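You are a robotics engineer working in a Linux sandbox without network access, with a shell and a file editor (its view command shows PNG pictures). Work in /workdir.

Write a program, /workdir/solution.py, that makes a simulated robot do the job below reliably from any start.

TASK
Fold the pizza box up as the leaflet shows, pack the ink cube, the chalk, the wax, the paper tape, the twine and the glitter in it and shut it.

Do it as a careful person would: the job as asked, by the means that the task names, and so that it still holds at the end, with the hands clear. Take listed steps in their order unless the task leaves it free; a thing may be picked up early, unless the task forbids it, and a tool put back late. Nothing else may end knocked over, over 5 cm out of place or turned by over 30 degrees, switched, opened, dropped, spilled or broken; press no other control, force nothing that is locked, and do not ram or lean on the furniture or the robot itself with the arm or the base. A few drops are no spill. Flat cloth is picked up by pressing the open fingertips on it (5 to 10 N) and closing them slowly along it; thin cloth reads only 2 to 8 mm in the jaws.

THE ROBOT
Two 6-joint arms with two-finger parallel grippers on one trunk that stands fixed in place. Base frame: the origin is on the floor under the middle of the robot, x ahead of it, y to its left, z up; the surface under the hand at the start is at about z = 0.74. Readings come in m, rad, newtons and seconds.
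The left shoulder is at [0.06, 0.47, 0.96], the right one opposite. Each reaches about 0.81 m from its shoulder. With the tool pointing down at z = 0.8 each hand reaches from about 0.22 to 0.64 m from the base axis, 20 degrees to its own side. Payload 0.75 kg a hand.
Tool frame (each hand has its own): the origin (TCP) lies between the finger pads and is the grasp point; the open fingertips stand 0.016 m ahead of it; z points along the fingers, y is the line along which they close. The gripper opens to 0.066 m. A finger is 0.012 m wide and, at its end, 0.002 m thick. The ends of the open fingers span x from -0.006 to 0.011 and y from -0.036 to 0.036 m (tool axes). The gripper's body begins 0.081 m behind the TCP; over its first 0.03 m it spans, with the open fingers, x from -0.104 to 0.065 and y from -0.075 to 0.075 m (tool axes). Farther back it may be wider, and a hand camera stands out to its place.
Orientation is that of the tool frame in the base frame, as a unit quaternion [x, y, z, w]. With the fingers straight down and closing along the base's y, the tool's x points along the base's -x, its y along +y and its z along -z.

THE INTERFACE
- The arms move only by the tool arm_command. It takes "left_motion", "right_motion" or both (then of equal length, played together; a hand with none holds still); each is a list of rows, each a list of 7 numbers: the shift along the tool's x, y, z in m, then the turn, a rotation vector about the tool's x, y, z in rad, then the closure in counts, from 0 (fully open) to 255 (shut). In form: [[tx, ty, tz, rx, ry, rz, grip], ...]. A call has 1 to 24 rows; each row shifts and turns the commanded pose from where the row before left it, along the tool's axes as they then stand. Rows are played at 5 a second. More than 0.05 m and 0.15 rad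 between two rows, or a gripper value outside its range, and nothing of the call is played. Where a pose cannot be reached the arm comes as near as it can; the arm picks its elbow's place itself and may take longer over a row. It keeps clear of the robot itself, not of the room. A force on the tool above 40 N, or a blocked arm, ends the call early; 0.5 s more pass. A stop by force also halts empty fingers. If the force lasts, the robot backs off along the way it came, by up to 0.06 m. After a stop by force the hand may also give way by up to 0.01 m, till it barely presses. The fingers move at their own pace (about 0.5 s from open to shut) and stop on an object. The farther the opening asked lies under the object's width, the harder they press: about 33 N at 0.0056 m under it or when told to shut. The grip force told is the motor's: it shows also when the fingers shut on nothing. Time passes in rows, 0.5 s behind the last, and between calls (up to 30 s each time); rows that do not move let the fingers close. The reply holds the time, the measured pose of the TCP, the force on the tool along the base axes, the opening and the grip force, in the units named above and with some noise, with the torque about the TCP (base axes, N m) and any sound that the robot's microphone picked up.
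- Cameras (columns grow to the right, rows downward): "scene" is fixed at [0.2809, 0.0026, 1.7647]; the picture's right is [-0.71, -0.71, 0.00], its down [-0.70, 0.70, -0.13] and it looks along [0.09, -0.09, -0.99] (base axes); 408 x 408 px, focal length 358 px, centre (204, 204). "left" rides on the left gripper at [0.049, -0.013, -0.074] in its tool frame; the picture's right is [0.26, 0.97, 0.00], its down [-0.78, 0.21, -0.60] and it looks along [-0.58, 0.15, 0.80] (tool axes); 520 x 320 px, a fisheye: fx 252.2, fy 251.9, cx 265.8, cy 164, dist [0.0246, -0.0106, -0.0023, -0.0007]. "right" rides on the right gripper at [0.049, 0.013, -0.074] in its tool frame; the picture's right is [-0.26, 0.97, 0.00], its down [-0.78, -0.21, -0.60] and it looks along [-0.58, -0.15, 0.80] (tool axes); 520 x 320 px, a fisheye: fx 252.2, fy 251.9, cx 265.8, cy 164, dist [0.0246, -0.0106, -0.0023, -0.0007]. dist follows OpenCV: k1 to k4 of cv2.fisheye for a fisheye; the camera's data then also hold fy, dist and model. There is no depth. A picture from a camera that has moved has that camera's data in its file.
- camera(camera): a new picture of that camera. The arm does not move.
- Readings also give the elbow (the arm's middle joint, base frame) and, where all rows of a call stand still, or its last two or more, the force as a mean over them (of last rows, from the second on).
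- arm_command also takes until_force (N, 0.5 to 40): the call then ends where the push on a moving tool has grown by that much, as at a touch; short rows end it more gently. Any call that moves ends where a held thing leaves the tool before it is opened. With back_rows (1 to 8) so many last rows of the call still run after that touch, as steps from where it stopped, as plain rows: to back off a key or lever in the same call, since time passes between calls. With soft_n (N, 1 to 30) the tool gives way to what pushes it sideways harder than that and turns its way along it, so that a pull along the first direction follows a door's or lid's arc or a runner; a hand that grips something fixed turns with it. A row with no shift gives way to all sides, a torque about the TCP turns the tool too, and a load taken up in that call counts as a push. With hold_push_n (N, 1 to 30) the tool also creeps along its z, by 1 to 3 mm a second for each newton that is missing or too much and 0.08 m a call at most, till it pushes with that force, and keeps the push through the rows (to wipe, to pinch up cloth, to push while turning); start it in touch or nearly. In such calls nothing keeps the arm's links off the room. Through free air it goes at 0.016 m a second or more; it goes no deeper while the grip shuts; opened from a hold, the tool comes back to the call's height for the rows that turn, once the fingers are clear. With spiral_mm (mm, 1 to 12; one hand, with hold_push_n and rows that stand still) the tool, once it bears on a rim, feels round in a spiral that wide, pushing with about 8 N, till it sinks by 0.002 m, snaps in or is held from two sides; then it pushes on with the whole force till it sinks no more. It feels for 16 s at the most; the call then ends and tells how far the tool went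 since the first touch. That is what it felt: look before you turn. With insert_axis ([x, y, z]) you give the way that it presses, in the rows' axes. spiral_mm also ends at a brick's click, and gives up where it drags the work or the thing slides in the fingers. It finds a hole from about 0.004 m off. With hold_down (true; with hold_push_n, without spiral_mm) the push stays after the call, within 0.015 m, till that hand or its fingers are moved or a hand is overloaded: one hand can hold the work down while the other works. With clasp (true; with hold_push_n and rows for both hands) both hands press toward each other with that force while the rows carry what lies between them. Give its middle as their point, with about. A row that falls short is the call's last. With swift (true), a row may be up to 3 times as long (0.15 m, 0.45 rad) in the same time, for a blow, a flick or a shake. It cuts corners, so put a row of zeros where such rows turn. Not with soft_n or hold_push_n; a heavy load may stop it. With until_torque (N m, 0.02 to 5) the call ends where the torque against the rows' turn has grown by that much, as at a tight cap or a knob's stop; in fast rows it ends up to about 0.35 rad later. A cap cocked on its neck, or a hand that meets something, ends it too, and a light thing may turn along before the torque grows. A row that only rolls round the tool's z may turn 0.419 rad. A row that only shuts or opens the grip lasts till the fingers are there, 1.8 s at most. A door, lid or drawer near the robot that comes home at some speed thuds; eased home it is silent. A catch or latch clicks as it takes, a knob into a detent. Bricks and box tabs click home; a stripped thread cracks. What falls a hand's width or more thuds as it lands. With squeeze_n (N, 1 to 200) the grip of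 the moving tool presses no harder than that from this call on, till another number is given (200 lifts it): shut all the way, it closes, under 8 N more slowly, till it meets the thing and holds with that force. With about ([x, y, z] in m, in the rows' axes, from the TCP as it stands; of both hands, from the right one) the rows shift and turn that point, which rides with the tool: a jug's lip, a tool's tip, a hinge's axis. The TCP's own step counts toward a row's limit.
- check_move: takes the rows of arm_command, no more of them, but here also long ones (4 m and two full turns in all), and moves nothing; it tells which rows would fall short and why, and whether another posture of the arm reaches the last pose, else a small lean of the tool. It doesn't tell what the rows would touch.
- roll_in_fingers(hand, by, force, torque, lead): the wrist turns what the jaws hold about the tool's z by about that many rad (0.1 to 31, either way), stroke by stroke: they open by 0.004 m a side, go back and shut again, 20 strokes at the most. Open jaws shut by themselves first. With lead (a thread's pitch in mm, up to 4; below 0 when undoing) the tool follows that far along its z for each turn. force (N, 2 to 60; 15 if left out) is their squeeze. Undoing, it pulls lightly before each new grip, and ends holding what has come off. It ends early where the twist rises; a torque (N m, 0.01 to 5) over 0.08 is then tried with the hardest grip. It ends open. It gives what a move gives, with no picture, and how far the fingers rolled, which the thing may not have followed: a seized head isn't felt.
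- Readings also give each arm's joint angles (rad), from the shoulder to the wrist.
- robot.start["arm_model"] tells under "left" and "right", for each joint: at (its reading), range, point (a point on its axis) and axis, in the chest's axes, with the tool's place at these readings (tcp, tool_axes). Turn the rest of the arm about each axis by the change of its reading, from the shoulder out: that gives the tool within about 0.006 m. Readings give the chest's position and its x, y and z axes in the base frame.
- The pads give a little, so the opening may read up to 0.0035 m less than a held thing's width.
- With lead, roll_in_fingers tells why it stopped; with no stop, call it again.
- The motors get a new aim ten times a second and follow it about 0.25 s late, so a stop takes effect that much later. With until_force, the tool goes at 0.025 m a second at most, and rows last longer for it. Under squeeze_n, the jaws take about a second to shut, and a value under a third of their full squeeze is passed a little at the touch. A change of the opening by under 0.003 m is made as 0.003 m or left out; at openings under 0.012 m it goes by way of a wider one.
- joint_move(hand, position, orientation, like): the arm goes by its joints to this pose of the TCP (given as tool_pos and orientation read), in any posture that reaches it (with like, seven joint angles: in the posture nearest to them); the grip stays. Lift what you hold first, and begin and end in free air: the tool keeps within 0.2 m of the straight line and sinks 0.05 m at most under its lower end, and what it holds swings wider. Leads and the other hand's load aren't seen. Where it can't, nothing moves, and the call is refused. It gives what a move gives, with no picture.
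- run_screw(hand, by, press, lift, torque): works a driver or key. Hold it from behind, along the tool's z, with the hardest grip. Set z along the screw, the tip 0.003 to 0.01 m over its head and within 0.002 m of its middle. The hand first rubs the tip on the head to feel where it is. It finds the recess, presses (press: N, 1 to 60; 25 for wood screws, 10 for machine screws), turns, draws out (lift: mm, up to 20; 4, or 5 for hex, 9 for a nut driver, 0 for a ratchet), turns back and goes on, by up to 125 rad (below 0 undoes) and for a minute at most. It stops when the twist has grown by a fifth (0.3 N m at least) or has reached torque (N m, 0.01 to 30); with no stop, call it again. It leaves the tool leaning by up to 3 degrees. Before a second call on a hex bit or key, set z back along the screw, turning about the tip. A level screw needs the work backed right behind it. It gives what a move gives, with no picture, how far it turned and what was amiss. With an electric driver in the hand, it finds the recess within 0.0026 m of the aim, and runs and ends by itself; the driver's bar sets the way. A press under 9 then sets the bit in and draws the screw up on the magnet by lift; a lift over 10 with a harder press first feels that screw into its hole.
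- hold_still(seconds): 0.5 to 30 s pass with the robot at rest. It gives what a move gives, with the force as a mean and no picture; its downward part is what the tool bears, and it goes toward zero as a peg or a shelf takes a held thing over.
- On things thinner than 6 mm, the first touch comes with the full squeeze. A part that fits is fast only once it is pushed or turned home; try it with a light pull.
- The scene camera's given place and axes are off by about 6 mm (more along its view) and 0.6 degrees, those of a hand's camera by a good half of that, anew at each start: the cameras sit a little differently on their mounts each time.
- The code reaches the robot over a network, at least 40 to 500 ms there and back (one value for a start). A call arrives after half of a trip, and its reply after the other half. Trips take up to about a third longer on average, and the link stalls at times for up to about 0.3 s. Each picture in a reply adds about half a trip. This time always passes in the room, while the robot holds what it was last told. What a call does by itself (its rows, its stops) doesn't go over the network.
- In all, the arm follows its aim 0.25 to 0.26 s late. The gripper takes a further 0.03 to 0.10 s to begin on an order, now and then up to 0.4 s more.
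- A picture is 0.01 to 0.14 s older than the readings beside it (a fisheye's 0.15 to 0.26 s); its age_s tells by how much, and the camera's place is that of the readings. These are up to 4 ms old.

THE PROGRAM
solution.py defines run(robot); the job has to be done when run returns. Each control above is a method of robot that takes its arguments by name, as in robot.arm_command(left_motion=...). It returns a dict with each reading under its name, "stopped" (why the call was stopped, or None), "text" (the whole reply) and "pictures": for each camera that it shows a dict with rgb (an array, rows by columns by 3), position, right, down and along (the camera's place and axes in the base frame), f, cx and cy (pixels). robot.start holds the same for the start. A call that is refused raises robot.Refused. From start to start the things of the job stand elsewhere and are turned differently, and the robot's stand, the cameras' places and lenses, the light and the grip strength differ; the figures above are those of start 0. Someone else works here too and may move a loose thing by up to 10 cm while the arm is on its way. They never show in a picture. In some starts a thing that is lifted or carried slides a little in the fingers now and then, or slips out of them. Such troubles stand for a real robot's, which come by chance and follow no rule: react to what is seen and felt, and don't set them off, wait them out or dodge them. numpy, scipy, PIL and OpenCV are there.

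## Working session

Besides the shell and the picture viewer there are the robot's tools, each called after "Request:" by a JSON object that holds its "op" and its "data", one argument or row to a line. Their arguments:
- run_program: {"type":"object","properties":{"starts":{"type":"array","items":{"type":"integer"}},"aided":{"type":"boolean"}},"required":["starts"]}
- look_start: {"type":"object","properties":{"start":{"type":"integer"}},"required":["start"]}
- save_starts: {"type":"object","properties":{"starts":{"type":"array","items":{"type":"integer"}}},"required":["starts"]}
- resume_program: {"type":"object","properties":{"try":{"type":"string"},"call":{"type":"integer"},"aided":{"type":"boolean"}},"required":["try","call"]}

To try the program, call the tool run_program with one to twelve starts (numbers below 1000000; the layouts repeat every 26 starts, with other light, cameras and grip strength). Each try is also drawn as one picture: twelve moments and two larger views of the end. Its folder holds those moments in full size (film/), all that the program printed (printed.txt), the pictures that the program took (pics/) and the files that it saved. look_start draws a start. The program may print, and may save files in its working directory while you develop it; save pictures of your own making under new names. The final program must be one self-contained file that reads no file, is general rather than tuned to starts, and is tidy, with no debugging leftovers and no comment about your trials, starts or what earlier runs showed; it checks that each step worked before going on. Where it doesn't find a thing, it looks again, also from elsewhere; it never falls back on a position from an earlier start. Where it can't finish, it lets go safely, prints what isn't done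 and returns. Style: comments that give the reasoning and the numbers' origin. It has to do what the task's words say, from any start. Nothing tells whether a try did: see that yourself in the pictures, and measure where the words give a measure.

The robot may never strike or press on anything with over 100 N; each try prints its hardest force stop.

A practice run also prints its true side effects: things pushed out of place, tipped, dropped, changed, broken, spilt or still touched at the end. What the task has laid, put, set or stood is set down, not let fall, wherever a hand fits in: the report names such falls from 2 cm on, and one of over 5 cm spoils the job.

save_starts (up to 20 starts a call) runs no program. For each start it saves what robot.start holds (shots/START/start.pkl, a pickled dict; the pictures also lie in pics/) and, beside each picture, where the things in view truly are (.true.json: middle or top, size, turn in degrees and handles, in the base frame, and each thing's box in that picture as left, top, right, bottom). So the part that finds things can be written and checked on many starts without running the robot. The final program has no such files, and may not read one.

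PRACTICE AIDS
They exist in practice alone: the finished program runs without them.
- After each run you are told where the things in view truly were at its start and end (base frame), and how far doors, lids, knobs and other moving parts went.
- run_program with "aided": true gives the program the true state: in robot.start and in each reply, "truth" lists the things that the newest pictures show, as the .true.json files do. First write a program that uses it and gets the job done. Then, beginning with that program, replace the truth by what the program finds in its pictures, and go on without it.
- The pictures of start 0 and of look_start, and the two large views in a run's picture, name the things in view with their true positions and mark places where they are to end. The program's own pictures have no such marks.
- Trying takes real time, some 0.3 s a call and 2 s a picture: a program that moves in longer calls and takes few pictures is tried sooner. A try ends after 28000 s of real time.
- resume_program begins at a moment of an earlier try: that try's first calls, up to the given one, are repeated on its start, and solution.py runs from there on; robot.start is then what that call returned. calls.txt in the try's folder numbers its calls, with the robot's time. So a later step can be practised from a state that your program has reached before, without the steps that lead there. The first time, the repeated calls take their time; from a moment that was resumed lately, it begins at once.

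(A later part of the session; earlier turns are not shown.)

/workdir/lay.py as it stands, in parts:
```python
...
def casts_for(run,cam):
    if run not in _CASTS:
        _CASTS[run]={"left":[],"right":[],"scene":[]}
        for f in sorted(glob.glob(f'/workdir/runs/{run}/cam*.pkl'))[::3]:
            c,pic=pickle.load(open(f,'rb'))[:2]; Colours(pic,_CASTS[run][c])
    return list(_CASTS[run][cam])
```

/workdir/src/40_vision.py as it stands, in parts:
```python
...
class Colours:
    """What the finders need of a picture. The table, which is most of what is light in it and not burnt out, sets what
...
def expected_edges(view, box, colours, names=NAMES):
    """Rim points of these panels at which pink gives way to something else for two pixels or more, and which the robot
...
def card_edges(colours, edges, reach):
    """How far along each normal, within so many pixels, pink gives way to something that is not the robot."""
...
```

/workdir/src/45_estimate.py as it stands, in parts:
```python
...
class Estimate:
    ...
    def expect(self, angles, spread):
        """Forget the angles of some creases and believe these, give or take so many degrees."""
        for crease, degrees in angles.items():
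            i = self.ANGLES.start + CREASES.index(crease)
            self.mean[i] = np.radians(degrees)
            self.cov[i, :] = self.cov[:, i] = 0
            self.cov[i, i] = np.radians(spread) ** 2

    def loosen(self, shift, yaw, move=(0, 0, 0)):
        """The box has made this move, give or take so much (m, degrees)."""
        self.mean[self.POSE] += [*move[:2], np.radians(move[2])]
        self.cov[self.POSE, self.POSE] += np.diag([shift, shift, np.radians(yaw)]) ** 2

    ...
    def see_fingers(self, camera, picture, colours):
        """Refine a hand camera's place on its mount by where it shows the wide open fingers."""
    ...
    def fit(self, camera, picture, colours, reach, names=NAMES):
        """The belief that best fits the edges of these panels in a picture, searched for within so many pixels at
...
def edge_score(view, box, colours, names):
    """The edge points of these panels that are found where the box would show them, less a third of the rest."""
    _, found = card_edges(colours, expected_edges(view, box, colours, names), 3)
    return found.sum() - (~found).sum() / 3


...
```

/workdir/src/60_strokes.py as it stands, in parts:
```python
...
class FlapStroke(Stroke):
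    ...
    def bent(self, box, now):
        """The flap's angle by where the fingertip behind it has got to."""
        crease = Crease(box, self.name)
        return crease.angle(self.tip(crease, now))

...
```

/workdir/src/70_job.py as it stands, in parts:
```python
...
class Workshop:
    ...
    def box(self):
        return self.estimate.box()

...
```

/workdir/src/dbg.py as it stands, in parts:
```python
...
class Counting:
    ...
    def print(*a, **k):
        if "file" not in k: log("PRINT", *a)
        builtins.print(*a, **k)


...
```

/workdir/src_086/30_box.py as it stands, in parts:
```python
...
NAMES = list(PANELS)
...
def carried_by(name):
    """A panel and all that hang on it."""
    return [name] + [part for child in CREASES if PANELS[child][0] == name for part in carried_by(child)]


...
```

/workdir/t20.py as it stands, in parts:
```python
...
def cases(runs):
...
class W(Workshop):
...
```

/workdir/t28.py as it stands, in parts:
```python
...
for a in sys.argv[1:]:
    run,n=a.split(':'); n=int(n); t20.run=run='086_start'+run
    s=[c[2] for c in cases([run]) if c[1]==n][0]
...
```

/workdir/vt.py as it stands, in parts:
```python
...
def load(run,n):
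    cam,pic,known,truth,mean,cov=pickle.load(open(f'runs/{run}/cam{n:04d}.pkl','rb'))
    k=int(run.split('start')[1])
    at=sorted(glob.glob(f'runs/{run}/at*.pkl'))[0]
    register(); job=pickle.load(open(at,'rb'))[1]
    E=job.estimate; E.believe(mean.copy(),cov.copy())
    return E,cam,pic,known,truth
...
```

```bash
cd /workdir; cat src/70_job.py
```

```text
# ---------------------------------------------------------------- looking and getting about

class Workshop:
    """What the robot knows of the table, how it finds that out, and how the hands get about."""

    def __init__(self, robot):
        self.hands = Hands(robot)
        self.arms = list(self.hands.arms.values())
        self.estimate = Estimate(self.hands.arms)
        self.boards, self.leaflet = [], None
        self.casts = {"left": [], "right": [], "scene": []}
        self.loose, self.stowed = {}, {}                 # sightings of things: on the table, and in the box's own frame
        self.holder, self.pressure = None, HOLD          # the arm that presses the box down, and what it is told (N)

    @property
    def box(self):
        return self.estimate.box()

    def clutter(self, but=None):
        """All that stands beside the box and in it."""
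        boards = [line_of(corners[i], corners[i - 1], 0.005) for corners in self.boards for i in range(4)]
        things = [seen.foot + share * top_rim(thing)[0] @ about(UP, seen.yaw).T + UP * thing.height * MM
                  for thing, seen in self.things.items() if thing is not but for share in (1, 0.5)]
        leaflet = []
        if self.leaflet:                 # it leans back by a quarter of its height or more, and is 0.3 m high
            foot = line_of(*self.leaflet, 0.012)
            leaflet = [foot + h * (UP + 0.25 * toward(bearing(foot[-1] - foot[0]) - 90)) for h in np.arange(0, 0.3, 0.012)]
        return [Obstacle(np.vstack(parts), *room) for parts, room in
                ((boards, (0.005, -0.002)), (things, (0.008, 0.0)), (leaflet, (0.016, 0.005))) if parts]

    def obstacles(self, box, without=(), but=None):
        return self.clutter(but) + [Obstacle(box.standing([name for name in NAMES if name not in without]), 0.008)]

    def home(self, arm):
        """Over its own shoulder's side of the table, where it hides nothing from the scene camera."""
        return Aim(np.array([0.28, arm.side * 0.5, 0.95]), attitude(0, 0, 0), OPEN)

    def travel(self, arm, end, more=()):
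        """Bring a hand through free air to an aim, clear of the box, the other arm and any more obstacles."""
        if not arm.in_step:
            with suppress(self.hands.robot.Refused):
                self.hands.jump(arm, arm.now)
        other, start = self.hands.other(arm), arm.goal
        obstacles = self.obstacles(self.box) + [arm_obstacle(other, [other.goal]), *more]
        wide_berth = obstacles + [Obstacle(self.box.standing(), 0.03)]

        def crossing(height, by_home):
            stops = [raised(a, max(0, TABLE_Z + height - a.p[2])) for a in (start, end)]
            stops[1:1] = [self.home(arm)] * by_home
            return stops[:1] + [aim for a, b in zip(stops, stops[1:]) for aim in swing(arm, a, b._replace(width=end.width))]

        def cost(way, limit):
            total = max(crowding(arm, line(a, b, 0.02), obstacles, limit) for a, b in ((start, way[0]), (way[-1], end)))
            return total + crowding(arm, through(way, 0.012), wide_berth, limit - total)

        found = cheapest([(height / 2 + 0.3 * by_home, crossing(height, by_home))
                          for height in (0, 0.08, 0.13, 0.18, 0.23) for by_home in (0, 1)], cost)
        if not found:
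            raise Failed(f"no free way for the {arm.name} hand")
        way = found[0][1]
        with suppress(FellShort):
            self.hands.follow({arm: line(start, way[0]) + way[1:] + line(way[-1], end)}, rest=1)
        if not arm.in_step or np.linalg.norm(arm.now.p - end.p) > 0.01:
            self.hands.jump(arm, end)
        self.estimate.drift(arm)

    def park(self, arm):
        if np.linalg.norm(arm.goal.p - self.home(arm).p) > 0.05:
            self.travel(arm, self.home(arm))

    def turn_to(self, arm, target, distance=0.1, roll=0, doubts=()):
        """Bring a hand's camera to where it shows the target beyond the open fingertips. The box may be in any of the
        states `doubts`."""
        card = Obstacle(np.vstack([self.box.bent(state).standing(carried_by(next(iter(state))) if state else NAMES) for state in ({}, *doubts)]), 0.03, 0.012)
        away, options = bearing(target - arm.chain.shoulder), []
        for lean, swerve, turned, more in product((10, 25, 40), (0, -30, 30), range(-180, 180, 45), (0, 0.04, 0.08)):
            R = attitude(away + swerve, lean, away + swerve + turned)
            aim = Aim(target - R @ [-0.25, 0, 1] * (distance + more), R, OPEN)
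            options.append((abs(wrap(swerve + turned - roll)) / 200 + lean / 300 + abs(swerve) / 300 + 5 * more, [aim]))
        self.park(self.hands.other(arm))
        _, aims = roomiest(arm, options, self.clutter() + [card])
        if aims is None:
            raise Failed(f"the {arm.name} hand finds no place to look from")
        self.travel(arm, aims[0], [card] if doubts else [])

    def shoot(self, camera):
        """A picture, from a hand only while that stands still, and its colours."""
        picture = self.hands.picture(camera)
        colours = Colours(picture, self.casts[camera])
        if camera != "scene" and self.hands.arms[camera].opening > OPEN - 0.001:
            self.estimate.see_fingers(camera, picture, colours)
        return picture, colours

    def look(self, arm, sought=(), reach=30):
        """Refine the belief by a hand's picture, and tell whether the box was made out in it. `sought` lists the
        states to try for creases that may lie far from the belief."""
        estimate, (picture, colours) = self.estimate, self.shoot(arm.name)
        before = estimate.mean.copy(), estimate.cov.copy()
        loose = [name for state in sought[:1] for crease in state for name in carried_by(crease)]

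        def misfits(box):
            """From above, a lid that stands open has much the outline of a shut one; its label tells them apart."""
            return lid_misfits(view, box, colours) if sought and "lid" in sought[0] else 0

        mean, cov, view, share = estimate.fit(arm.name, picture, colours, reach, [name for name in NAMES if name not in loose])
        if sought:
            box = estimate.box(mean)
            estimate.expect(max(sought, key=lambda state: edge_score(view, box.bent(state), colours, NAMES) - 3 * misfits(box.bent(state))), 3)
            mean, cov, view, share = estimate.fit(arm.name, picture, colours, reach)
        box = estimate.box(mean)
        made_out = share > 0.5 and misfits(box) < 10 and (not sought or edge_score(view, box, colours, loose) >= 6)
        estimate.believe(*((mean, cov) if made_out else before))
        return made_out

    def nearest_arm(self, point):
        return min(self.arms, key=lambda arm: np.linalg.norm(point - arm.chain.shoulder))

    def measure(self, sought, arm=None):
        """Find the angles of some creases: by a hand that is over them, else from other places."""
        if arm and self.look(arm, sought):
            return
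        self.withdraw()
        self.survey(sought)
        first = next(iter(sought[0]))
        for roll in (0, 70, -70):
            middle = self.box.on(first, RINGS[first].mean(0))
            self.turn_to(self.nearest_arm(middle), middle, 0.08, roll, some(sought, 12))
            if self.look(self.nearest_arm(middle), sought):
                return
        raise Failed(f"the {first} is not to be made out")

    def watch(self, turns_tried=range(-24, 25, 4), sought=()):
        """Find the box in a picture from the scene camera, as it is believed or in one of some states. Tells whether it
        is no longer where it was believed."""
        estimate, (picture, colours) = self.estimate, self.shoot("scene")
        view = estimate.view("scene", picture)
        found = [(*find_box(view, colours, self.box.bent(state), turns_tried), state) for state in ({}, *sought)]
        move, score, still, state = max(found, key=lambda find: find[1] - 0.03 * bool(find[3]))
        estimate.expect(state, 6)
        moved = score > still + 0.1 and score > 0.3
        if moved:
            estimate.loosen(0.02, 6, move)
            estimate.believe(*estimate.fit("scene", picture, colours, 5)[:2])
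        return moved

    def survey(self, sought=()):
        """With both hands out of the way, find all that is on the table."""
        for arm in self.arms:
            self.park(arm)
        self.watch(range(-60, 61, 3), some(sought, 5))
        estimate, (picture, colours) = self.estimate, self.shoot("scene")
        mean, cov, view, share = estimate.fit("scene", picture, colours, 5)
        if share < 0.4:
            raise Failed("the box is not to be seen")
        estimate.believe(mean, cov)
        self.boards = find_boards(view, colours)
        self.leaflet = find_leaflet(view, colours, box_outlines(self.box) + self.boards) or self.leaflet
        for thing in THINGS:
            if thing not in self.stowed:
                places = [(corners.mean(0), 0.14) for corners in self.boards]
                seen = max((find_thing(view, colours, thing, *place) for place in places), key=lambda s: s.score, default=None)
                if seen is None or seen.score < 0.3:
                    seen = find_thing(view, colours, thing, np.array([0.42, 0, TABLE_Z]), 0.5)
                self.loose[thing] = seen

    @property
    def things(self):
        """Where each thing is believed to be. Those in the box move with it."""
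        box = self.box
        return {**self.loose, **{thing: seen._replace(foot=box.at(*seen.foot), yaw=seen.yaw + box.yaw) for thing, seen in self.stowed.items()}}

    def note(self, thing, seen):
        box = self.box
        self.stowed.pop(thing, None)
        self.loose[thing] = seen
        if depth_in("floor", box.local(seen.foot)) > 0:
            self.stowed[thing] = seen._replace(foot=box.local(seen.foot), yaw=seen.yaw - box.yaw)

    def packed(self, thing):
        """Whether a thing was last seen on the box's floor, clear of where the flap (x) and the wings (y) will go."""
        seen = self.things[thing]
        rim = self.box.local(seen.foot + top_rim(thing)[0] @ about(UP, seen.yaw).T)
        return seen.score > 0 and -52 < rim[:, 0].min() and rim[:, 0].max() < 64 and np.abs(rim[:, 1]).max() < 78

    def calibrate(self):
        """Learn each arm's errors from views of the flat blank, nearer and nearer and with the wrist turned."""
        for arm in self.arms:
            for x, distance, roll in ((30, 0.2, 0), (60, 0.14, 80), (-20, 0.11, -80), (20, 0.09, 0)):
                self.turn_to(arm, self.box.at(x, 50 * arm.side, 0), distance, roll)
                self.look(arm, reach=45)

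    # -- holding the box down

    def hold(self, arm, aims):
        """Press the box down with the shut fingertips; the aims were made for the box as it is believed now."""
        box = self.box
        self.travel(arm, aims[0])
        self.look(arm)
        self.holder, self.pressure = arm, HOLD
        self.press(arm, box.carry(aims, self.box)[-1])

    def press(self, arm, aim):
        """Come down on something and push as the aim asks, counting from where the fingers truly meet it."""
        near, way = line(arm.goal, raised(aim, 0.006)), unit(aim.push)
        self.hands.follow({arm: near + line(near[-1], aim._replace(push=None), 0.003) + [aim._replace(push=f * way) for f in (3, 6)]})
        arm.set_out(arm.now)
        self.hands.follow({arm: [staying(push) for push in np.linspace(8 * way, aim.push, 4)[1:]]})

    def braced(self, arm, aims):
        """Both hands' parts when one pushes on the box. The one that holds it down keeps its pressure up, and pushes
        back in the direction in which its turret is soft; the table's friction bears the rest."""
        holder = self.holder
        self.pressure = np.clip(self.pressure + 0.5 * (HOLD - holder.force[2]), HOLD - 6, HOLD + 8)
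        soft = unit(np.cross(UP, holder.goal.p - holder.chain.shoulder))
        backs = [0 if aim.push is None else -0.65 * aim.push @ soft for aim in aims]
        return {arm: aims, holder: [staying(back * soft - self.pressure * UP) for back in backs]}

    def push(self, arm, aims):
        self.hands.follow(self.braced(arm, aims))
        if self.holder.force[2] < 10:                    # the robot has let both hands go slack without a word
            self.hands.start_anew()
            raise Failed("the hands have lost their hold")

    def let_go(self):
        arm, self.holder = self.holder, None
        if arm:
            lifted = raised(arm.goal, 0.008)
            self.hands.follow({arm: [raised(arm.goal, 0.003), lifted] + line(lifted, backed(arm.goal, 0.06))})

    def withdraw(self):
        """After a mishap: ease all pushes, let go of any card and lift both hands straight out, over all that may stand."""
        self.holder, top = None, TABLE_Z + (0.19 if self.box.angles["back"] > 20 else 0.1)
        for arm in self.arms:
            with suppress(Failed, self.hands.robot.Refused):
                here = arm.now._replace(width=min(OPEN, arm.opening + 0.012) if arm.opening > 0.001 else 0.0)
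                if here.p[2] < top:
                    out = raised(backed(here, 0.02), 0.04)
                    self.hands.follow({arm: [here]}, rest=3, squeeze_n=200)
                    self.hands.move(arm, out, step=0.01)
                    self.hands.move(arm, raised(out, max(0, top - out.p[2])))
        self.estimate.loosen(0.01, 5)
        self.estimate.unsettle([name for name in CREASES if self.box.angles[name] > 5], 4)


# ---------------------------------------------------------------- planning

Plan = namedtuple("Plan", "total stroke helps box")
# The slides that are weighed: along x and y, and the turn in degrees.
SLIDES = np.array(list(product(np.arange(-8, 9) * 0.015, np.arange(-7, 8) * 0.015, range(-56, 57, 8))))
Slide = namedtuple("Slide", "move bow")


def slide_way(slide, count):
    """So many moves along a slide. Turning, the blank needs more depth than at either end, so the way may bow
    toward the robot."""
    shares = np.linspace(0, 1, count)
    return np.outer(shares, slide.move) - np.outer(np.sin(np.pi * shares), [slide.bow, 0, 0])


def off_centre(y):
    """What it costs the packing when the box is not midway between the arms."""
    return 60 * np.maximum(0, np.abs(y) - 0.01)


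def slid(points, box, moves):
    """Points that ride with the box, after each of these moves."""
    return (points - box.origin) @ turns(UP, np.radians(-moves[:, 2])) + (box.origin + moves * [1, 1, 0])[:, None]


def corners_of(points):
    """The points that span the others as seen from above."""
    return points[cv2.convexHull(np.float32(points[:, :2]), returnPoints=False)[:, 0]]


def strain(arm, options, box, moves):
    """For each move of the box, the rough cost of an arm's best option (price, aims): by its reach and the base plate."""
    best = np.full(len(moves), np.inf)
    for price, aims in options:
        wrists = slid(np.array([aim.p + aim.R @ arm.chain.wrist_in_tool for aim in aims]), box, moves)
        room = arm.chain.span - np.linalg.norm(wrists - arm.chain.shoulder, axis=-1).max(1)
        points = np.vstack([hand_points(aim) for aim in aims])
        gap = slid(corners_of(points[points[:, 2] < PLATE_Z + 0.01]), box, moves)[..., 0].min(1) - PLATE_X
        pushes = [slid(np.array([aim.p, aim.p + aim.push]), box, moves) for aim in aims if aim.push is not None]
        lag = np.max([arm.chain.lag(ends[:, 0], ends[:, 1] - ends[:, 0]) for ends in pushes], 0, initial=0)
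        best = np.minimum(best, price + tight(room / 0.03) + tight(gap / 0.02) + overtaxed(lag))
    return best


class Planner(Workshop):
    """Picks the stroke for each step, and slides the box to where both hands have room for it."""

    def __init__(self, robot):
        super().__init__(robot)
        self.tried = Counter()                           # how often each manner of stroke has been begun

    def plan(self, box, strokes):
        """The stroke, with the other hand's part in it, that leaves the most room with the box in this pose."""
        best, still = Plan(NO_ROOM, None, None, box), self.obstacles(box, strokes[0].touches)
        # Card may lie under the base plate's overhang, but it cannot rise there.
        overhung = tight((strokes[0].card(box)[:, 0].min() - PLATE_X) / 0.015)
        good = [pair for arm in self.arms for pair in cheapest([(s.price + overhung, s) for s in strokes if s.arm is arm],
                                                               lambda s, limit: crowding(arm, s.outline(box), still, limit), 3)]
        for total, stroke in sorted(good, key=lambda pair: pair[0]):
            other, helps = self.hands.other(stroke.arm), []
            for options, card, working in stroke.helps(box, other) if total < best.total else []:
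                obstacles = [arm_obstacle(stroke.arm, working), Obstacle(card, 0.008)] + still[:-1]
                more, aims = roomiest(other, options, obstacles, best.total - total)
                total, helps = total + more, helps + [aims]
            if total < best.total:
                best = Plan(total, stroke, helps, box)
        return best

    def gaps(self, box, moves):
        """For each move, the room (m) between the box and all beside it. Flat card can pass 4 cm under the base plate."""
        others = np.vstack([obstacle.points for obstacle in self.clutter()])
        others = others[(others[:, 2] < TABLE_Z + 0.03) & (np.abs(box.local(others)[:, :2]) > [69, 86]).any(1)][::2]
        seen_from_box = np.float32((others - box.origin - moves[:, None] * [1, 1, 0]) @ turns(UP, np.radians(moves[:, 2])) + box.origin)
        gaps = [slid(corners_of(points), box, moves)[..., 0].min(1) - PLATE_X + under
                for points, under in ((np.vstack(box_outlines(box)), 0.04), (box.standing(), -0.01)) if len(points)]
        for names in (carried_by("lid"), set(NAMES) - set(carried_by("lid"))):
            points = np.vstack([box.on(name, RINGS[name]) for name in names])
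            points = np.float32(points[points[:, 2] < TABLE_Z + 0.04, :2])
            if len(points) > 20:
                hull = cv2.approxPolyDP(cv2.convexHull(points), 0.001, True)[:, 0]
                normals = np.float32([unit([b[1] - a[1], a[0] - b[0]]) for a, b in zip(hull, np.roll(hull, -1, 0))])
                gaps.append((seen_from_box[..., :2] @ normals.T - (normals * hull).sum(1)).max(-1).min(-1))
        return np.min(gaps, 0)

    def grip_for(self, box, slide):
        """The cost, the arm and the aim for pinching a side wall and sliding the box by it."""
        best, lid = (NO_ROOM, None, None), Obstacle(box.standing(carried_by("back")), 0.008)
        for arm in self.arms:
            if box.angles["side" + arm.mark] > 65:
                options = []
                for price, aim in side_grips(box, arm):
                    way = [box.carry([aim], box.slid(move))[0] for move in slide_way(slide, 4)]
                    options.append((price + lid.price(hand_gap(aim, lid.points)), [raised(aim, 0.05), *way, raised(way[-1], 0.05)]))
                total, aims = roomiest(arm, options, self.clutter(), best[0])
                best = (total, arm, aims[1]) if aims else best
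        return best

    def better_place(self, strokes, now, centred):
        """The slide after which a step costs least, if that is under what it costs now."""
        box, rough = self.box, np.inf
        gaps, least = self.gaps(box, SLIDES), min(0.003, self.gaps(box, np.zeros((1, 3)))[0] - 0.002)
        moves, gaps = SLIDES[gaps > least], gaps[gaps > least]
        for arm in {stroke.arm for stroke in strokes}:
            own, other = [s for s in strokes if s.arm is arm], self.hands.other(arm)
            helps = min(own, key=lambda s: s.price).helps(box, other)
            rough = np.minimum(rough, strain(arm, [(s.price, s.outline(box)) for s in own], box, moves)
                               + sum(strain(other, options[::max(1, len(options) // 40) | 1], box, moves) for options, _, _ in helps))
        # Square and midway between the arms, the box is more likely to suit the steps after this one, too.
        y = box.origin[1] + moves[:, 1]
        rough += (0.5 * tight((gaps - least) / (0.016 - least)) + np.abs(y) + centred * off_centre(y)
                  + np.abs(box.yaw + moves[:, 2]) / 150 + 0.3 * np.linalg.norm(moves[:, :2], axis=1))
        best, tried = (now, None), []
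        for move in moves[np.argsort(rough)[:300]]:
            if len(tried) >= (3 if best[0] < 1.5 else 10):
                break
            if any((np.abs(move - old) < [0.02, 0.02, 10]).all() for old in tried):
                continue
            slides = (Slide(move, bow) for bow in (0, 0.015, 0.03, 0.045))
            slide = next((slide for slide in slides if self.gaps(box, slide_way(slide, 12)).min() > least), None)
            if slide:
                tried.append(move)
                effort = 0.3 + 0.3 * self.grip_for(box, slide)[0]
                if effort < 1.2:
                    total = self.plan(box.slid(move), strokes).total + effort + centred * off_centre(box.origin[1] + move[1])
                    best = (total, slide) if total < best[0] else best
        return best[1]

    def slide(self, slide):
        """Take the box by a side wall and slide it over the table."""
        hands, planned = self.hands, self.box
        _, arm, grip = self.grip_for(planned, slide)
        self.park(hands.other(arm))
        self.arrive(arm, raised(grip._replace(width=OPEN), 0.05))
        box, end = self.box, planned.slid(slide.move)
        grip, = planned.carry([grip], box)
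        move = np.array([*(end.origin - box.origin)[:2], end.yaw - box.yaw])
        hands.move(arm, grip, step=0.015)
        hands.follow({arm: [grip._replace(width=0.0)]}, rest=4, squeeze_n=15)
        if arm.opening < 0.0005:
            raise Failed("the fingers missed the side wall")
        way = slide_way(slide._replace(move=move), 6 + int(max((np.linalg.norm(move[:2]) + slide.bow) / 0.01, abs(move[2]) / 3)))
        hands.follow({arm: [box.carry([grip._replace(width=0.0)], box.slid(step))[0] for step in way]})
        self.estimate.loosen(0.005, 3, move)
        hands.follow({arm: [arm.goal._replace(width=0.03)]}, rest=2, squeeze_n=200)
        hands.move(arm, raised(arm.goal._replace(width=OPEN), 0.05), rest=1)
        self.look(arm)

    def arrive(self, arm, aim):
        """Go to where a hand starts work on the box, and make sure that the box is still there."""
        self.travel(arm, aim)
        if self.watch():
            raise Failed("the box has been moved")
        if not self.look(arm):
            raise Failed(f"the {arm.name} hand does not make out the box")

    def arrange(self, strokes, centred=False):
        """The plan for a step, with the box slid to a better place if the room is scant here."""
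        for stroke in strokes:                           # what has failed is best tried in another way
            stroke.price += 0.3 * self.tried[stroke.manner]
        plan = self.plan(self.box, strokes)
        for enough in (1.4, 2.0):
            cost = plan.total + centred * off_centre(self.box.origin[1])
            slide = self.better_place(strokes, cost, centred) if cost > enough else None
            if slide is None:
                break
            self.slide(slide)
            plan = self.plan(self.box, strokes)
        if plan.stroke is None:
            raise NoRoom("the hands have no room for it")
        return plan

    def get_ready(self, strokes):
        """Plan a step, hold the box down and bring the working hand over its start."""
        self.let_go()
        plan = self.arrange(strokes)
        arm = plan.stroke.arm
        self.tried[plan.stroke.manner] += 1
        self.park(arm)
        self.hold(self.hands.other(arm), plan.box.carry(plan.helps[0], self.box))
        self.arrive(arm, plan.stroke.outline(self.box)[0])
        return plan
```

```bash
cd /workdir; cat src/80_fold.py; cat src/90_run.py
```

```text
# ---------------------------------------------------------------- folding

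KEPT = 0.57                              # the share of its greatest bend that a crease keeps, as measured
FRONT = carried_by("front")
# The states in which the front wall and the lid come to rest. Others would look much the same from above.
RAISED = states({"front": range(0, 61, 4), "top": range(0, 31, 6), "inner": [2]})
UNROLLED = states({"front": range(46, 59, 4), "top": range(20, 61, 8), "inner": range(0, 71, 10)})
OPENED = states({"back": range(0, 70, 2)})
ROLLED = [dict.fromkeys(FRONT, 89)]
UNSHUT = states({"back": range(35, 66, 5), "lid": range(0, 67, 6), "flap": [66]})
SHUT = states({"back": (84, 89), "lid": range(80, 97, 4), "flap": [88]})


class Folder(Planner):
    """The steps of the leaflet. Each crease is bent well past its place, kept there for two seconds and eased back."""

    def __init__(self, robot):
        super().__init__(robot)
        self.more = dict.fromkeys(CREASES, 0.0)          # degrees to bend further where a crease has kept too little

    def catch_edge(self, stroke):
        """Press a fingertip against the cut edge of a flap that lies flat. Gives the flap's angle that the height of
        the fingertip suggests while that is on the table."""
        arm, box = stroke.arm, self.box
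        beside = stroke.on_edge(box, 0, off=0.004)
        down = line(arm.goal, raised(beside, 0.008), 0.02) + line(raised(beside, 0.008), beside, 0.003)
        across = [beside] * 2 + [stroke.on_edge(box, 0, off=0.002)] + [stroke.on_edge(box, 0, f) for f in (0, 3, 6, 8)]
        across += [stroke.on_edge(box, 2, f) for f in np.linspace(10, stroke.grip(0), 3)]
        # The fingertip bears on the table with 4 N till it has the edge, so that it cannot ride over the card.
        across = [aim._replace(push=aim.push - 4 * UP) for aim in across]
        self.push(arm, down + across[:5])
        level, _ = stroke.lifted(box, arm.now)
        self.push(arm, across[5:])
        return np.clip(level, -5, 5)

    def lift_edge(self, stroke):
        """Lift a flat flap by its cut edge and lay it down again. Each aim starts from where the finger truly is: one
        that ran ahead would make the soft arm ease its push on the edge. Tells how far the flap followed the finger,
        and whether it then got away: the edge can slip off the pad, and the flap can flip up."""
        arm, box, lift, lost = stroke.arm, self.box, 0.0, False
        level = self.catch_edge(stroke)
        angle, run_on = stroke.lifted(box, arm.now)
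        for _ in range(24):
            arm.set_out(stroke.on_edge(box, angle - 6, off=-run_on))
            self.push(arm, [stroke.on_edge(box, angle + 3, stroke.grip(angle - level), -run_on, lift)] * 2)
            rise, further = stroke.lifted(box, arm.now)
            lost = abs(further - run_on) > 0.006 or rise > angle + 12
            if lost:
                break
            angle, run_on, lift = rise, further, np.clip(lift + 0.7 * (angle + 3 - rise), 0, 18)
            if angle - level >= stroke.LIFT:
                break
        if lost:
            self.push(arm, [Aim(arm.now.p + UP * 0.005, arm.goal.R, OPEN)])
            self.hands.move(arm, raised(arm.goal, max(0.005, TABLE_Z + 0.05 - arm.goal.p[2])))
        else:
            back = zip(np.linspace(angle, 10, 4), np.linspace(1, 0.3, 4) * stroke.grip(angle))
            self.push(arm, [stroke.on_edge(box, a, f, -run_on) for a, f in back] + [stroke.on_edge(box, 10, off=0.004)])
        self.hands.move(arm, raised(stroke.on_edge(box, 0, off=0.004), 0.04 + 0.01 * lost), rest=1)
        self.estimate.loosen(0.006, 4)
        return angle - level, lost

    def bend_flap(self, stroke):
        """Push a flap that stands off the table over, and ease it back."""
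        arm, box, end = stroke.arm, self.box, stroke.end
        start = box.angles[stroke.name]
        angles = np.r_[np.arange(start, 45, 3), np.arange(max(45, start), end - 15, 5)]
        forces = np.interp(angles, [20, 60, 90], [14, 9, 7]) * (WALL / stroke.length) ** 0.5
        ramp = [stroke.behind(box, start, f) for f in np.linspace(0, forces[0], 4)[:-1]]
        self.push(arm, line(arm.goal, stroke.behind(box, start, off=0.005), 0.006) + ramp
                  + [stroke.behind(box, a, f) for a, f in zip(angles, forces)])
        asked, got = angles[-1], stroke.bent(box, arm.now)
        for _ in range(4):
            if got < end - 3:
                more = np.linspace(asked, asked + min(20, end - got), 4)[1:]
                self.push(arm, [stroke.behind(box, a, 7) for a in more])
                asked, got = more[-1], stroke.bent(box, arm.now)
        self.hands.wait(2)
        rest = KEPT * got - 8
        back = [stroke.behind(box, a, f) for a, f in zip(np.linspace(got, rest, 8), np.linspace(4, 0, 8))]
        clear = stroke.behind(box, rest, off=0.004)
        self.push(arm, back + [clear] + line(clear, raised(clear, 0.038)))
        self.hands.move(arm, arm.goal._replace(width=OPEN), rest=2)
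        self.estimate.loosen(0.006, 3)

    def fold_flap(self, name, arms, stations, wanted):
        """Bend a side, a wing or the lid's flap so that it comes to rest at about the wanted angle."""
        stroke = self.get_ready(FlapStroke.options(arms, name, wanted / KEPT + self.more[name], stations)).stroke
        if self.box.angles[name] < 13:                   # from above, smaller angles look much like none
            lifted, lost = self.lift_edge(stroke)
            self.estimate.expect({name: 0.6 * max(0, lifted - 11)}, 2)     # the first 11 degrees are elastic
            self.look(stroke.arm, states({name: range(0, 46, 3)}) if lost else ())
            if lifted < 17 and self.box.angles[name] < 13:
                raise Failed("its edge slipped off the finger")
        self.bend_flap(stroke)
        self.estimate.expect(dict.fromkeys(carried_by(name)[1:], -6), 6)   # a side's ears rub on the card under them
        self.measure(states({name: range(0, 130, 4)}), stroke.arm)
        short = wanted - self.box.angles[name]
        self.more[name] += np.clip(short, 0, 5) / KEPT if short < 20 else 0     # with more the finger had slipped

    def fold_ear(self, name, arm):
        hands = self.hands
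        stroke = self.get_ready(EarStroke.options([arm], name, 86 / KEPT + self.more[name])).stroke
        box = self.box
        start = box.angles[name]
        hands.follow({arm: line(arm.goal, stroke.aim(box, start, 0.04), 0.015) + [stroke.aim(box, start)]}, rest=4, squeeze_n=10)
        if arm.opening < 0.0005:
            raise Failed("the fingers missed it")
        hands.follow({arm: [stroke.aim(box, a) for a in np.linspace(start, stroke.end, 24)]})
        hands.wait(2)
        back, last = [stroke.aim(box, a) for a in np.linspace(stroke.end, 95, 9)], stroke.last(box)
        hands.follow({arm: back + line(back[-1], last, 0.003) + [last._replace(width=0.03)]}, rest=2)
        hands.move(arm, raised(arm.goal, 0.04), raised(arm.goal._replace(width=OPEN), 0.05), rest=1, squeeze_n=200)
        self.estimate.expect({stroke.side: 83}, 4)
        self.estimate.loosen(0.003, 2)
        self.measure(states({name: range(-10, 130, 5)}), arm)
        self.more[name] = 8 * (40 < self.box.angles[name] < 80)

    def raise_front(self):
        stroke = self.get_ready(FrontStroke.options(self.arms, "front", 88, (0, -15, 15))).stroke
        arm, angles = stroke.arm, self.box.angles
        paths = [(stroke.BREAK, (2, 28, 7))] * int(angles["front"] < 15) + [(stroke.RAISE, (42, 32, 20))]
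        if angles["front"] + angles["top"] < 20:
            lifted, _ = self.lift_edge(stroke)
            if lifted < 17:                              # at about 23 the wall top's crease gives way
                raise Failed("its edge slipped off the finger")
            self.estimate.expect({"front": 1, "top": 15}, 4)
            self.look(arm)
        box = self.box
        for path, rest in paths:
            ramp = [stroke.against(box, *path[0, :3], path[0, 3] * share) for share in (0, 0.3, 0.6)]
            over = sum(stages(partial(stroke.against, box), path, 7), [])
            self.push(arm, line(arm.goal, stroke.against(box, *path[0, :3], off=0.006), 0.006) + ramp + over)
            self.hands.wait(2)
            back = [stroke.against(box, *node) for node in np.linspace(path[-1], (*rest, 0), 10)]
            self.push(arm, back + [stroke.against(box, *rest, off=0.006)])
        self.hands.move(arm, raised(arm.goal._replace(width=OPEN), 0.05), rest=1)
        self.estimate.loosen(0.006, 3)
        self.measure(RAISED, arm)

    def roll_front(self):
        """Roll the wall's top and the inner wall over, and press the tabs home."""
        hands, plan = self.hands, self.get_ready(RollStroke.options(self.arms))
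        stroke, arm, box = plan.stroke, plan.stroke.arm, self.box
        path, hands.heard = np.vstack([stroke.start(box), stroke.PATH]), ""
        hands.move(arm, stroke.aim(box, *path[0], off=0.016), step=0.015)
        for aims in stages(partial(stroke.aim, box), path, 8):
            hands.rub(self.braced(arm, aims))
        self.rock(stroke, box)
        self.estimate.expect(dict(zip(FRONT, stroke.SHUT)), 1)
        self.let_go()
        self.latch(hands.other(arm), plan.box.carry(plan.helps[1], box))
        hands.move(arm, raised(arm.goal, 0.04), raised(arm.goal._replace(width=OPEN), 0.06), rest=1)
        if self.clicked():                                   # the doubled wall traps the front ears, and they the sides
            self.estimate.expect(dict.fromkeys(["side+", "side-", "front ear+", "front ear-"], 89), 2)
        self.estimate.loosen(0.005, 3)
        self.measure(ROLLED + UNROLLED, arm)

    def rock(self, stroke, box):
        """Pinch the inner wall against the front wall, till the tabs have passed over the floor to their slots."""
        hands, arm, (first, last) = self.hands, stroke.arm, stroke.ROCK
        for _ in range(4):
            wide = stroke.pinch(box, *first)._replace(width=first[2] + 0.005)
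            hands.rub({arm: line(arm.goal, wide, 0.004)}, squeeze_n=200)
            if arm.now.p[2] - wide.p[2] > 0.012:
                raise Failed("the inner wall has caught on the ears")
            hands.rub({arm: [stroke.pinch(box, *first)._replace(width=0.0)]}, rest=2)
            for lean, depth, _ in np.linspace(first, last, 6)[1:]:
                hands.rub({arm: [stroke.pinch(box, lean, depth, arm.opening)._replace(width=0.0)]}, rest=1)
            hands.wait(1)
            if arm.opening < stroke.PASSED:
                hands.rub({arm: [stroke.pinch(box, *last)._replace(width=0.0)]}, rest=2, squeeze_n=9)
                return
        raise Failed("its tabs do not get to their slots")

    def clicked(self):
        return "click" in self.hands.heard

    def latch(self, arm, aims):
        """Press the ridge of the wall that the other hand pinches, which drives the tabs into their slots."""
        hands, pincher, way = self.hands, self.hands.other(arm), unit(aims[1].push)
        self.travel(arm, aims[0])
        self.press(arm, aims[1]._replace(push=14 * way))
        force = 14
        with suppress(Failed):
            # The reading includes the joints' friction, and the robot stops at 40 N of it.
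            while not self.clicked() and arm.force[2] < 35 and force < RollStroke.LATCH + 6:
                force += np.clip((36 - arm.force[2]) / 3, 1.5, 5)
                hands.rub({arm: [staying(force * way)]}, rest=2)
        # Without the friction of the pinch the same push seats the tabs fully.
        hands.rub({pincher: [pincher.goal._replace(width=0.02)]}, rest=2, squeeze_n=200)
        with suppress(Failed):
            hands.follow({arm: [staying(np.clip(force, 24, RollStroke.LATCH) * way)] * 2}, rest=4)
        hands.follow({arm: [arm.goal] + through([arm.goal, raised(arm.goal, 0.012), raised(backed(arm.goal, 0.04), 0.025)], 0.01)})

    def raise_back(self):
        hands, stroke = self.hands, self.get_ready(BackStroke.options(self.arms, 95)).stroke
        arm, box = stroke.arm, self.box
        start = box.angles["back"]
        hands.follow({arm: line(arm.goal, stroke.aim(box, start, 0.03), 0.015) + [stroke.aim(box, start)]}, rest=4, squeeze_n=10)
        if arm.opening < 0.0005:
            raise Failed("the fingers missed the wing")
        hands.follow({arm: [stroke.aim(box, a) for a in np.linspace(start, stroke.end, 32)]})
        hands.wait(2)
        hands.follow({arm: [stroke.aim(box, a) for a in np.linspace(stroke.end, 50, 12)] + [stroke.aim(box, 50, 0.03)]}, rest=2)
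        hands.move(arm, backed(arm.goal, 0.04), backed(arm.goal._replace(width=OPEN), 0.06), rest=1, squeeze_n=200)
        self.estimate.expect({"lid": 0}, 3)
        self.estimate.unsettle(["wing" + arm.mark, "back ear+", "back ear-"], 3)
        self.estimate.loosen(0.005, 3)
        self.measure(OPENED, arm)

    def lid_strokes(self):
        return LidStroke.options(self.arms, "back", 90, (0, -20, 20))

    def lower_lid(self, stroke, hold):
        """Stand the back wall up and bend the lid down till its flap is about to pass over the front wall."""
        hands, arm, other, box = self.hands, stroke.arm, self.hands.other(stroke.arm), self.box
        self.park(arm)
        self.travel(other, hold[0])
        self.look(other)
        self.press(other, box.carry(hold, self.box)[1])
        self.arrive(arm, stroke.outline(self.box)[0])
        box = self.box
        start = box.angles["back"], box.angles["lid"]
        hands.move(arm, stroke.aim(box, *start, off=0.015), step=0.015)
        hands.move(arm, stroke.aim(box, *start), step=0.005)
        nodes = np.r_[np.linspace(start, (90, start[1]), 9)[1:], np.linspace((90, start[1]), (90, 45), 17)[1:]]
        hands.follow({arm: [stroke.aim(box, *node, 2) for node in nodes]})
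        lifted = raised(other.goal, 0.004)
        hands.follow({other: [other.goal, lifted] + line(lifted, backed(other.goal, 0.08))})
        hands.follow({arm: [stroke.aim(box, 90, a, 2) for a in np.linspace(45, stroke.LOWERED, 9)[1:]]}, rest=1)
        self.estimate.expect({"back": 89, "lid": stroke.LOWERED}, 3)
        self.estimate.loosen(0.006, 2)
        self.look(arm)

    def tuck_lid(self):
        hands, plan = self.hands, self.arrange(self.lid_strokes())
        stroke, arm, other = plan.stroke, plan.stroke.arm, hands.other(plan.stroke.arm)
        self.tried[stroke.manner] += 1
        self.lower_lid(stroke, plan.box.carry(plan.helps[0], self.box))
        box, ahead = self.box, self.box.axes[:, 0]
        hands.move(arm, stroke.jig(box, *stroke.TUCK[0]), step=0.004)
        above, clear, stop = plan.box.carry(plan.helps[1], box)
        self.travel(other, above)
        hands.follow({other: line(above, clear, 0.015) + line(clear, stop, 0.003)})
        for aims in stages(partial(stroke.jig, box), stroke.TUCK, 4):
            hands.rub({arm: aims, other: [stop._replace(push=-max(0, aim.push @ ahead) * ahead) for aim in aims]})
        # A flap that has missed the way in stands on the front wall and keeps the lid from following.
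        if arm.now.p[2] - arm.goal.p[2] < 0.005:
            hands.rub({arm: [stroke.on_lid(box, *stroke.CLOSE[0])]}, rest=2)
            for aims in stages(partial(stroke.on_lid, box), stroke.CLOSE, 4):
                hands.rub({arm: aims})
            hands.wait(2)
        hands.move(other, clear, raised(clear, 0.08))
        self.park(other)
        self.leave_lid(arm)

    def press_lid(self):
        """Press a lid home whose flap is in."""
        box, best = self.box, (NO_ROOM, None)
        for arm in self.arms:
            spots = [(abs(y) / 300, "lid", 205, y) for y in (0, -30, 30)]
            total, aims = roomiest(arm, holds(box.bent({"back": 89, "lid": 92}), arm, spots, 10), self.clutter(), best[0])
            best = (total, arm, aims) if aims else best
        if best[1] is None:
            raise NoRoom("no hand reaches the lid")
        _, arm, (_, down) = best
        self.park(self.hands.other(arm))
        self.arrive(arm, raised(down._replace(width=OPEN), 0.07))
        down, = box.carry([down], self.box)
        self.hands.move(arm, raised(down, 0.03), rest=2)
        self.hands.move(arm, raised(down, 0.008), step=0.004)
        self.press(arm, down)
        self.hands.wait(2)
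        self.leave_lid(arm)

    def leave_lid(self, arm):
        """A lid that has not stayed follows the finger up, so the hand rises till it is over the open lid's edge."""
        here = arm.goal
        self.hands.follow({arm: line(here, raised(here, 0.02), 0.004) + line(raised(here, 0.02), raised(here._replace(width=OPEN), 0.14))}, rest=2)
        self.estimate.loosen(0.005, 3)
        self.measure(SHUT + UNSHUT, arm)

    def flap_in(self):
        """Nothing else would keep the lid so far down."""
        return self.box.angles["back"] + self.box.angles["lid"] > 164

    def shut_lid(self):
        self.let_go()
        if not self.flap_in():
            self.tuck_lid()
        if self.flap_in() and not self.is_shut():
            self.press_lid()

    def is_shut(self):
        """Level is 180 degrees; pressed home, the lid sinks some 3 more."""
        return self.box.angles["back"] + self.box.angles["lid"] > 177


# ---------------------------------------------------------------- the job

# What is to be done, how, the test of whether it is, and the creases to look for again after a mishap.
Step = namedtuple("Step", "what act done sought")


class Job(Packer):

    TRIES = 6

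    def bent_to(self, least):
        return lambda: all(self.box.angles[name] >= degrees for name, degrees in least.items())

    def flap_step(self, what, name, arms, stations, wanted, least):
        return Step(f"fold the {what} up", partial(self.fold_flap, name, arms, stations, wanted),
                    self.bent_to({name: least}), states({name: range(0, 130, 3)}))

    def ear_step(self, ear, arm):
        name, side = ear + arm.mark, "side" + arm.mark
        return Step(f"fold the {arm.name} {ear} in", partial(self.fold_ear, name, arm),
                    self.bent_to({name: 75, side: 72}), states({name: range(-12, 110, 8), side: range(60, 91, 6)}))

    def steps(self, arms):
        """The leaflet's steps, with the packing before the last; of each pair that of the first arm comes first."""
        anywhere, rolled = (0, -25, 25, -50, 50), self.bent_to({"front": 80, "top": 70, "inner": 70})
        return (
            [self.flap_step(arm.name + " side", "side" + arm.mark, [arm], anywhere, 84, 75) for arm in arms]
            + [self.ear_step(ear, arm) for arm in arms for ear in ("front ear", "back ear")]
            + [Step("raise the front wall", self.raise_front, self.bent_to({"front": 30}), RAISED),
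               Step("roll the front wall over and lock it", self.roll_front, lambda: self.clicked() and rolled(), ROLLED + UNROLLED)]
            # A wing that leans outward would land on the side wall. The flap is to press against the front wall.
            + [self.flap_step(arm.name + " wing", "wing" + arm.mark, [arm], (184, 164, 204), 95, 88) for arm in arms]
            + [self.flap_step("lid's flap", "flap", self.arms, anywhere, 64, 55),
               Step("raise the back wall", self.raise_back, self.bent_to({"back": 30}), OPENED),
               Step("make room for the lid", self.make_room, None, OPENED)]
            + [Step(f"pack the {thing.name}", partial(self.pack, thing), partial(self.packed, thing), OPENED) for thing in THINGS]
            + [Step("see that all is in the box", self.take_stock, None, OPENED),
               Step("shut the lid", self.shut_lid, self.is_shut, SHUT + UNSHUT)])

    def get_bearings(self):
        for arm in self.arms:
            self.hands.jump(arm, self.home(arm))
        self.survey()
        self.calibrate()
        self.survey()

    def carry_out(self, step):
        """Do a step till it is seen to be done; after each mishap, with the hands withdrawn, look at everything anew."""
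        for count in range(self.TRIES):
            try:
                if count and step.sought:
                    self.measure(step.sought)
                elif count:
                    self.withdraw()
                    self.survey()
                if not (step.done and step.done()):
                    step.act()
                if not step.done or step.done():
                    return True
                print(f"{step.what}: not as it should be yet")
            except (Failed, self.hands.robot.Refused) as why:
                print(f"{step.what}: {why}")
        return False

    def do(self):
        """Gives the steps that are not done."""
        if not self.carry_out(Step("find the box and the things", self.get_bearings, None, None)):
            return self.steps(self.arms)
        # The side that is folded second has the first in the way of the holding hand, so the easier one comes first.
        steps = self.steps(sorted(self.arms, key=lambda arm: self.plan(self.box, FlapStroke.options([arm], "side" + arm.mark, 147, (0,))).total))
        while steps and self.carry_out(steps[0]):
            steps.pop(0)
        return steps


def run(robot):
    job = Job(robot)
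    left = job.do()
    job.withdraw()
    for arm in job.arms:
        with suppress(Failed, robot.Refused):
            job.park(arm)
    print("Not done: " + "; ".join(step.what for step in left) if left else "The box is folded, packed and shut.")
```

```bash
cd /workdir; export OMP_NUM_THREADS=1 OPENBLAS_NUM_THREADS=1; cat > t29.py <<'EOF'
import t20
from t20 import *
for a in sys.argv[1:]:
    run,n=a.split(':'); n=int(n); t20.run=run='086_start'+run
    s=[c[2] for c in cases([run]) if c[1]==n][0]
    for loose in (0,0.006):
        E,cam,pic,known,truth=load(run,n); E.loosen(loose,loose*500); w=W(E,pic); w.wide=True
        C=Colours(pic,casts_for(run,cam)); k=list(s[0])[0]; names=carried_by(k)
        E.see_fingers(cam,pic,C)
        m,c,v,share=E.fit(cam,pic,C,30,[x for x in NAMES if x not in names]); b=E.box(m)
        best=max(s,key=lambda st: edge_score(v,b.bent(st),C,NAMES))
        E.expect(best,3); m,c,v,share=E.fit(cam,pic,C,30); b=E.box(m)
        e=expected_edges(v,b,C,names); sh,f=card_edges(C,e,3)
        print(a,loose,'true',round(known[k]),'best',best,'fit',round(b.angles[k]),'share %.2f'%share,'found',f.sum(),'of',len(f),{NAMES[p]:(int(f[e.panels==p].sum()),int((e.panels==p).sum())) for p in set(e.panels)},'err',((b.origin[:2]-known['box'][:2])*1000).round())
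EOF
grep -n "look" runs/086_start1/log.txt | sed -n 1,60p | cut -c1-160 | tail -32
```

```text
126:[149] look r  True 0.81 err [ 1.1  1.5 -0.6] s+=84/84 fe+=-14/-11 s-=28/27 0.2s
132:[157] look r ['side-'] True 0.93 err [ 0.5  1.6 -0.4] s+=84/84 fe+=-14/-11 s-=85/85 fe-=-14/-14 be-=-14/-6 0.5s
137:[163] look r  True 0.99 err [ 0.6  1.3 -0.4] s+=84/84 s-=85/85 fe-=-14/-14 be-=-14/-6 0.2s
141:[170] look l  True 0.91 err [ 1.6  0.1 -0.5] s+=84/84 fe+=-14/-14 be+=-14/-14 s-=85/85 0.2s
146:[176] look l ['front ear+'] True 0.91 err [ 2.   0.3 -0.5] s+=84/84 fe+=86/86 be+=-14/-14 s-=85/85 0.6s
151:[181] look r  True 0.80 err [ 2.5  1.6 -0.5] s+=84/84 fe+=86/86 s-=85/85 fe-=-14/-14 be-=-14/-6 0.2s
155:[186] look l  True 0.88 err [ 2.4  0.6 -0.5] s+=84/84 be+=-14/-14 s-=85/85 be-=-14/-11 0.2s
160:[193] look l ['back ear+'] True 0.92 err [ 1.9 -0.2 -0.3] s+=85/85 fe+=86/86 be+=87/86 s-=85/85 be-=-14/-13 0.6s
165:[200] look l  True 0.87 err [ 2.2  0.5 -0.4] s+=85/85 fe+=86/86 be+=86/86 s-=85/85 0.2s
169:[207] look r  True 0.95 err [ 1.6  1.4 -0.3] s+=85/85 fe+=86/86 be+=86/86 s-=85/85 fe-=-14/-14 be-=-14/-13 0.2s
174:[213] look r ['front ear-'] True 0.93 err [ 1.9  0.7 -0.4] s+=85/85 fe+=86/86 be+=86/86 s-=85/85 fe-=86/86 0.6s
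179:[220] look l  True 0.92 err [ 2.1  1.4 -0.4] s+=85/85 fe+=86/86 be+=86/86 fe-=86/86 0.2s
185:[226] look l  True 0.96 err [ 1.5  1.5 -0.2] s+=84/85 fe+=86/86 be+=86/86 fe-=86/86 0.2s
188:[228] look l  True 0.86 err [ 1.7  2.2 -0.4] s+=84/85 fe+=86/86 be+=86/86 fe-=86/86 0.2s
192:[233] look r  True 0.92 err [ 0.9  2.9 -0.4] s+=84/85 fe+=86/86 be+=86/86 fe-=86/86 be-=-13/-13 0.2s
197:[240] look r ['back ear-'] True 0.93 err [ 1.4  2.  -0.2] s+=84/85 fe+=86/86 be+=86/86 fe-=86/86 be-=87/87 0.6s
202:[245] look l  True 0.97 err [ 2.2  2.2 -0.2] s+=84/85 fe+=86/86 be+=86/86 fe-=86/86 be-=87/87 0.2s
208:[251] look l  True 0.99 err [ 1.8  0.6 -0.5] s+=85/85 fe+=86/86 be+=86/86 fe-=86/87 be-=87/87 0.2s
211:[253] look l  True 0.92 err [ 1.9  1.2 -0.5] s+=85/85 fe+=86/86 be+=86/86 s-=86/86 be-=87/87 0.2s
215:[259] look r  True 0.92 err [ 0.8  2.2 -0.6] s+=85/85 fe+=86/86 be+=86/86 be-=87/87 0.2s
240:[286] look r ['front', 'top', 'inner'] True 0.90 err [ 1.8  1.  -0.5] top=16/17 s+=85/85 fe+=86/86 s-=86/85 fe-=86/86 be-=87/87 1.2s
243:[289] look l  True 0.95 err [ 1.6  0.9 -0.5] s+=85/85 fe+=86/87 be+=86/87 s-=86/85 be-=87/86 0.2s
247:[295] look r  True 0.92 err [ 0.6  1.9 -0.5] top=16/17 s+=85/85 fe+=86/87 be+=86/87 be-=86/86 0.2s
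265:[315] look r ['front', 'top', 'inner'] True 0.92 err [ 1.3  0.3 -0.4] top=16/11 inner=1/2 s+=85/85 fe+=86/87 s-=86/85 fe-=86/86 be-=86/86 0.8s
268:[318] look l  True 0.96 err [ 1.1  0.3 -0.4] s+=85/85 fe+=86/87 be+=86/87 s-=86/85 be-=86/85 0.2s
272:[324] look r  True 0.97 err [ 1.2  0.5 -0.4] top=16/11 inner=1/3 s+=85/85 fe+=86/86 be+=86/87 be-=86/85 0.2s
289:[343] look r ['front', 'top', 'inner'] True 0.89 err [ 0.9  0.3 -0.5] top=16/12 inner=1/3 s+=85/84 fe+=86/86 s-=86/84 fe-=86/86 be-=86/85 1.2s
292:[346] look l  True 0.95 err [ 0.9  0.2 -0.5] s+=85/84 fe+=86/87 be+=86/88 s-=86/84 be-=86/86 0.2s
296:[352] look r  True 0.95 err [ 0.9  0.3 -0.5] top=16/12 inner=1/3 s+=85/84 fe+=86/87 be+=86/88 be-=86/86 0.2s
314:[372] look r ['front', 'top', 'inner'] True 0.90 err [ 0.7  0.1 -0.5] front=1/2 top=17/12 inner=1/3 s+=85/84 fe+=86/86 s-=86/84 fe-=86/86 be-=86/86 0.8s
317:[375] look l  True 0.96 err [ 0.6  0.1 -0.5] s+=85/84 fe+=86/87 be+=86/89 s-=86/84 be-=86/86 0.2s
321:[381] look r  True 0.98 err [ 0.6  1.2 -0.5] front=1/2 top=16/12 inner=1/3 s+=85/84 fe+=86/86 be+=86/89 be-=86/86 0.1s
```

```bash
cd /workdir; export OMP_NUM_THREADS=1 OPENBLAS_NUM_THREADS=1; grep -n "look" runs/086_start1/log.txt | grep -E "\[(1[0-3][0-9])\]" | cut -c1-160; python3 t29.py 1:110 1:118 1:120 1:122 2>&1 | tail -20
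```

```text
97:[110] look r ['side-'] False 0.83 err [ 1.2  5.1 -1.4] s-=28/3 0.4s
99:[112] look r ['side-'] False 0.85 err [ 1.2  5.1 -1.4] s-=28/3 0.4s
101:[115] look r ['side-'] False 0.85 err [ 1.2  5.1 -1.4] s+=84/89 s-=28/3 0.4s
107:[123] look r ['side-'] False 0.80 err [ 1.2  5.3 -1.5] s-=28/6 0.4s
109:[125] look r ['side-'] False 0.84 err [ 1.2  5.3 -1.5] s-=28/6 0.4s
111:[128] look r ['side-'] False 0.86 err [ 1.2  5.3 -1.5] s+=84/90 s-=28/6 0.4s
117:[136] look r ['side-'] False 0.86 err [ 1.1  2.1 -0.7] s-=28/21 0.4s
119:[138] look r ['side-'] True 0.80 err [ 1.1  1.5 -0.6] s-=28/28 0.7s
1:110 0 true 28 best {'side-': 12} fit 12 share 0.73 found 1 of 26 {'front ear-': (0, 10), 'back ear-': (1, 16)} err [1. 5.]
1:110 0.006 true 28 best {'side-': 24} fit 24 share 0.76 found 1 of 24 {'front ear-': (0, 10), 'back ear-': (1, 14)} err [1. 4.]
Traceback (most recent call last):
  File "/workdir/t29.py", line 5, in <module>
    s=[c[2] for c in cases([run]) if c[1]==n][0]
      ~~~~~~~~~~~~~~~~~~~~~~~~~~~~~~~~~~~~~~~^^^
IndexError: list index out of range
```

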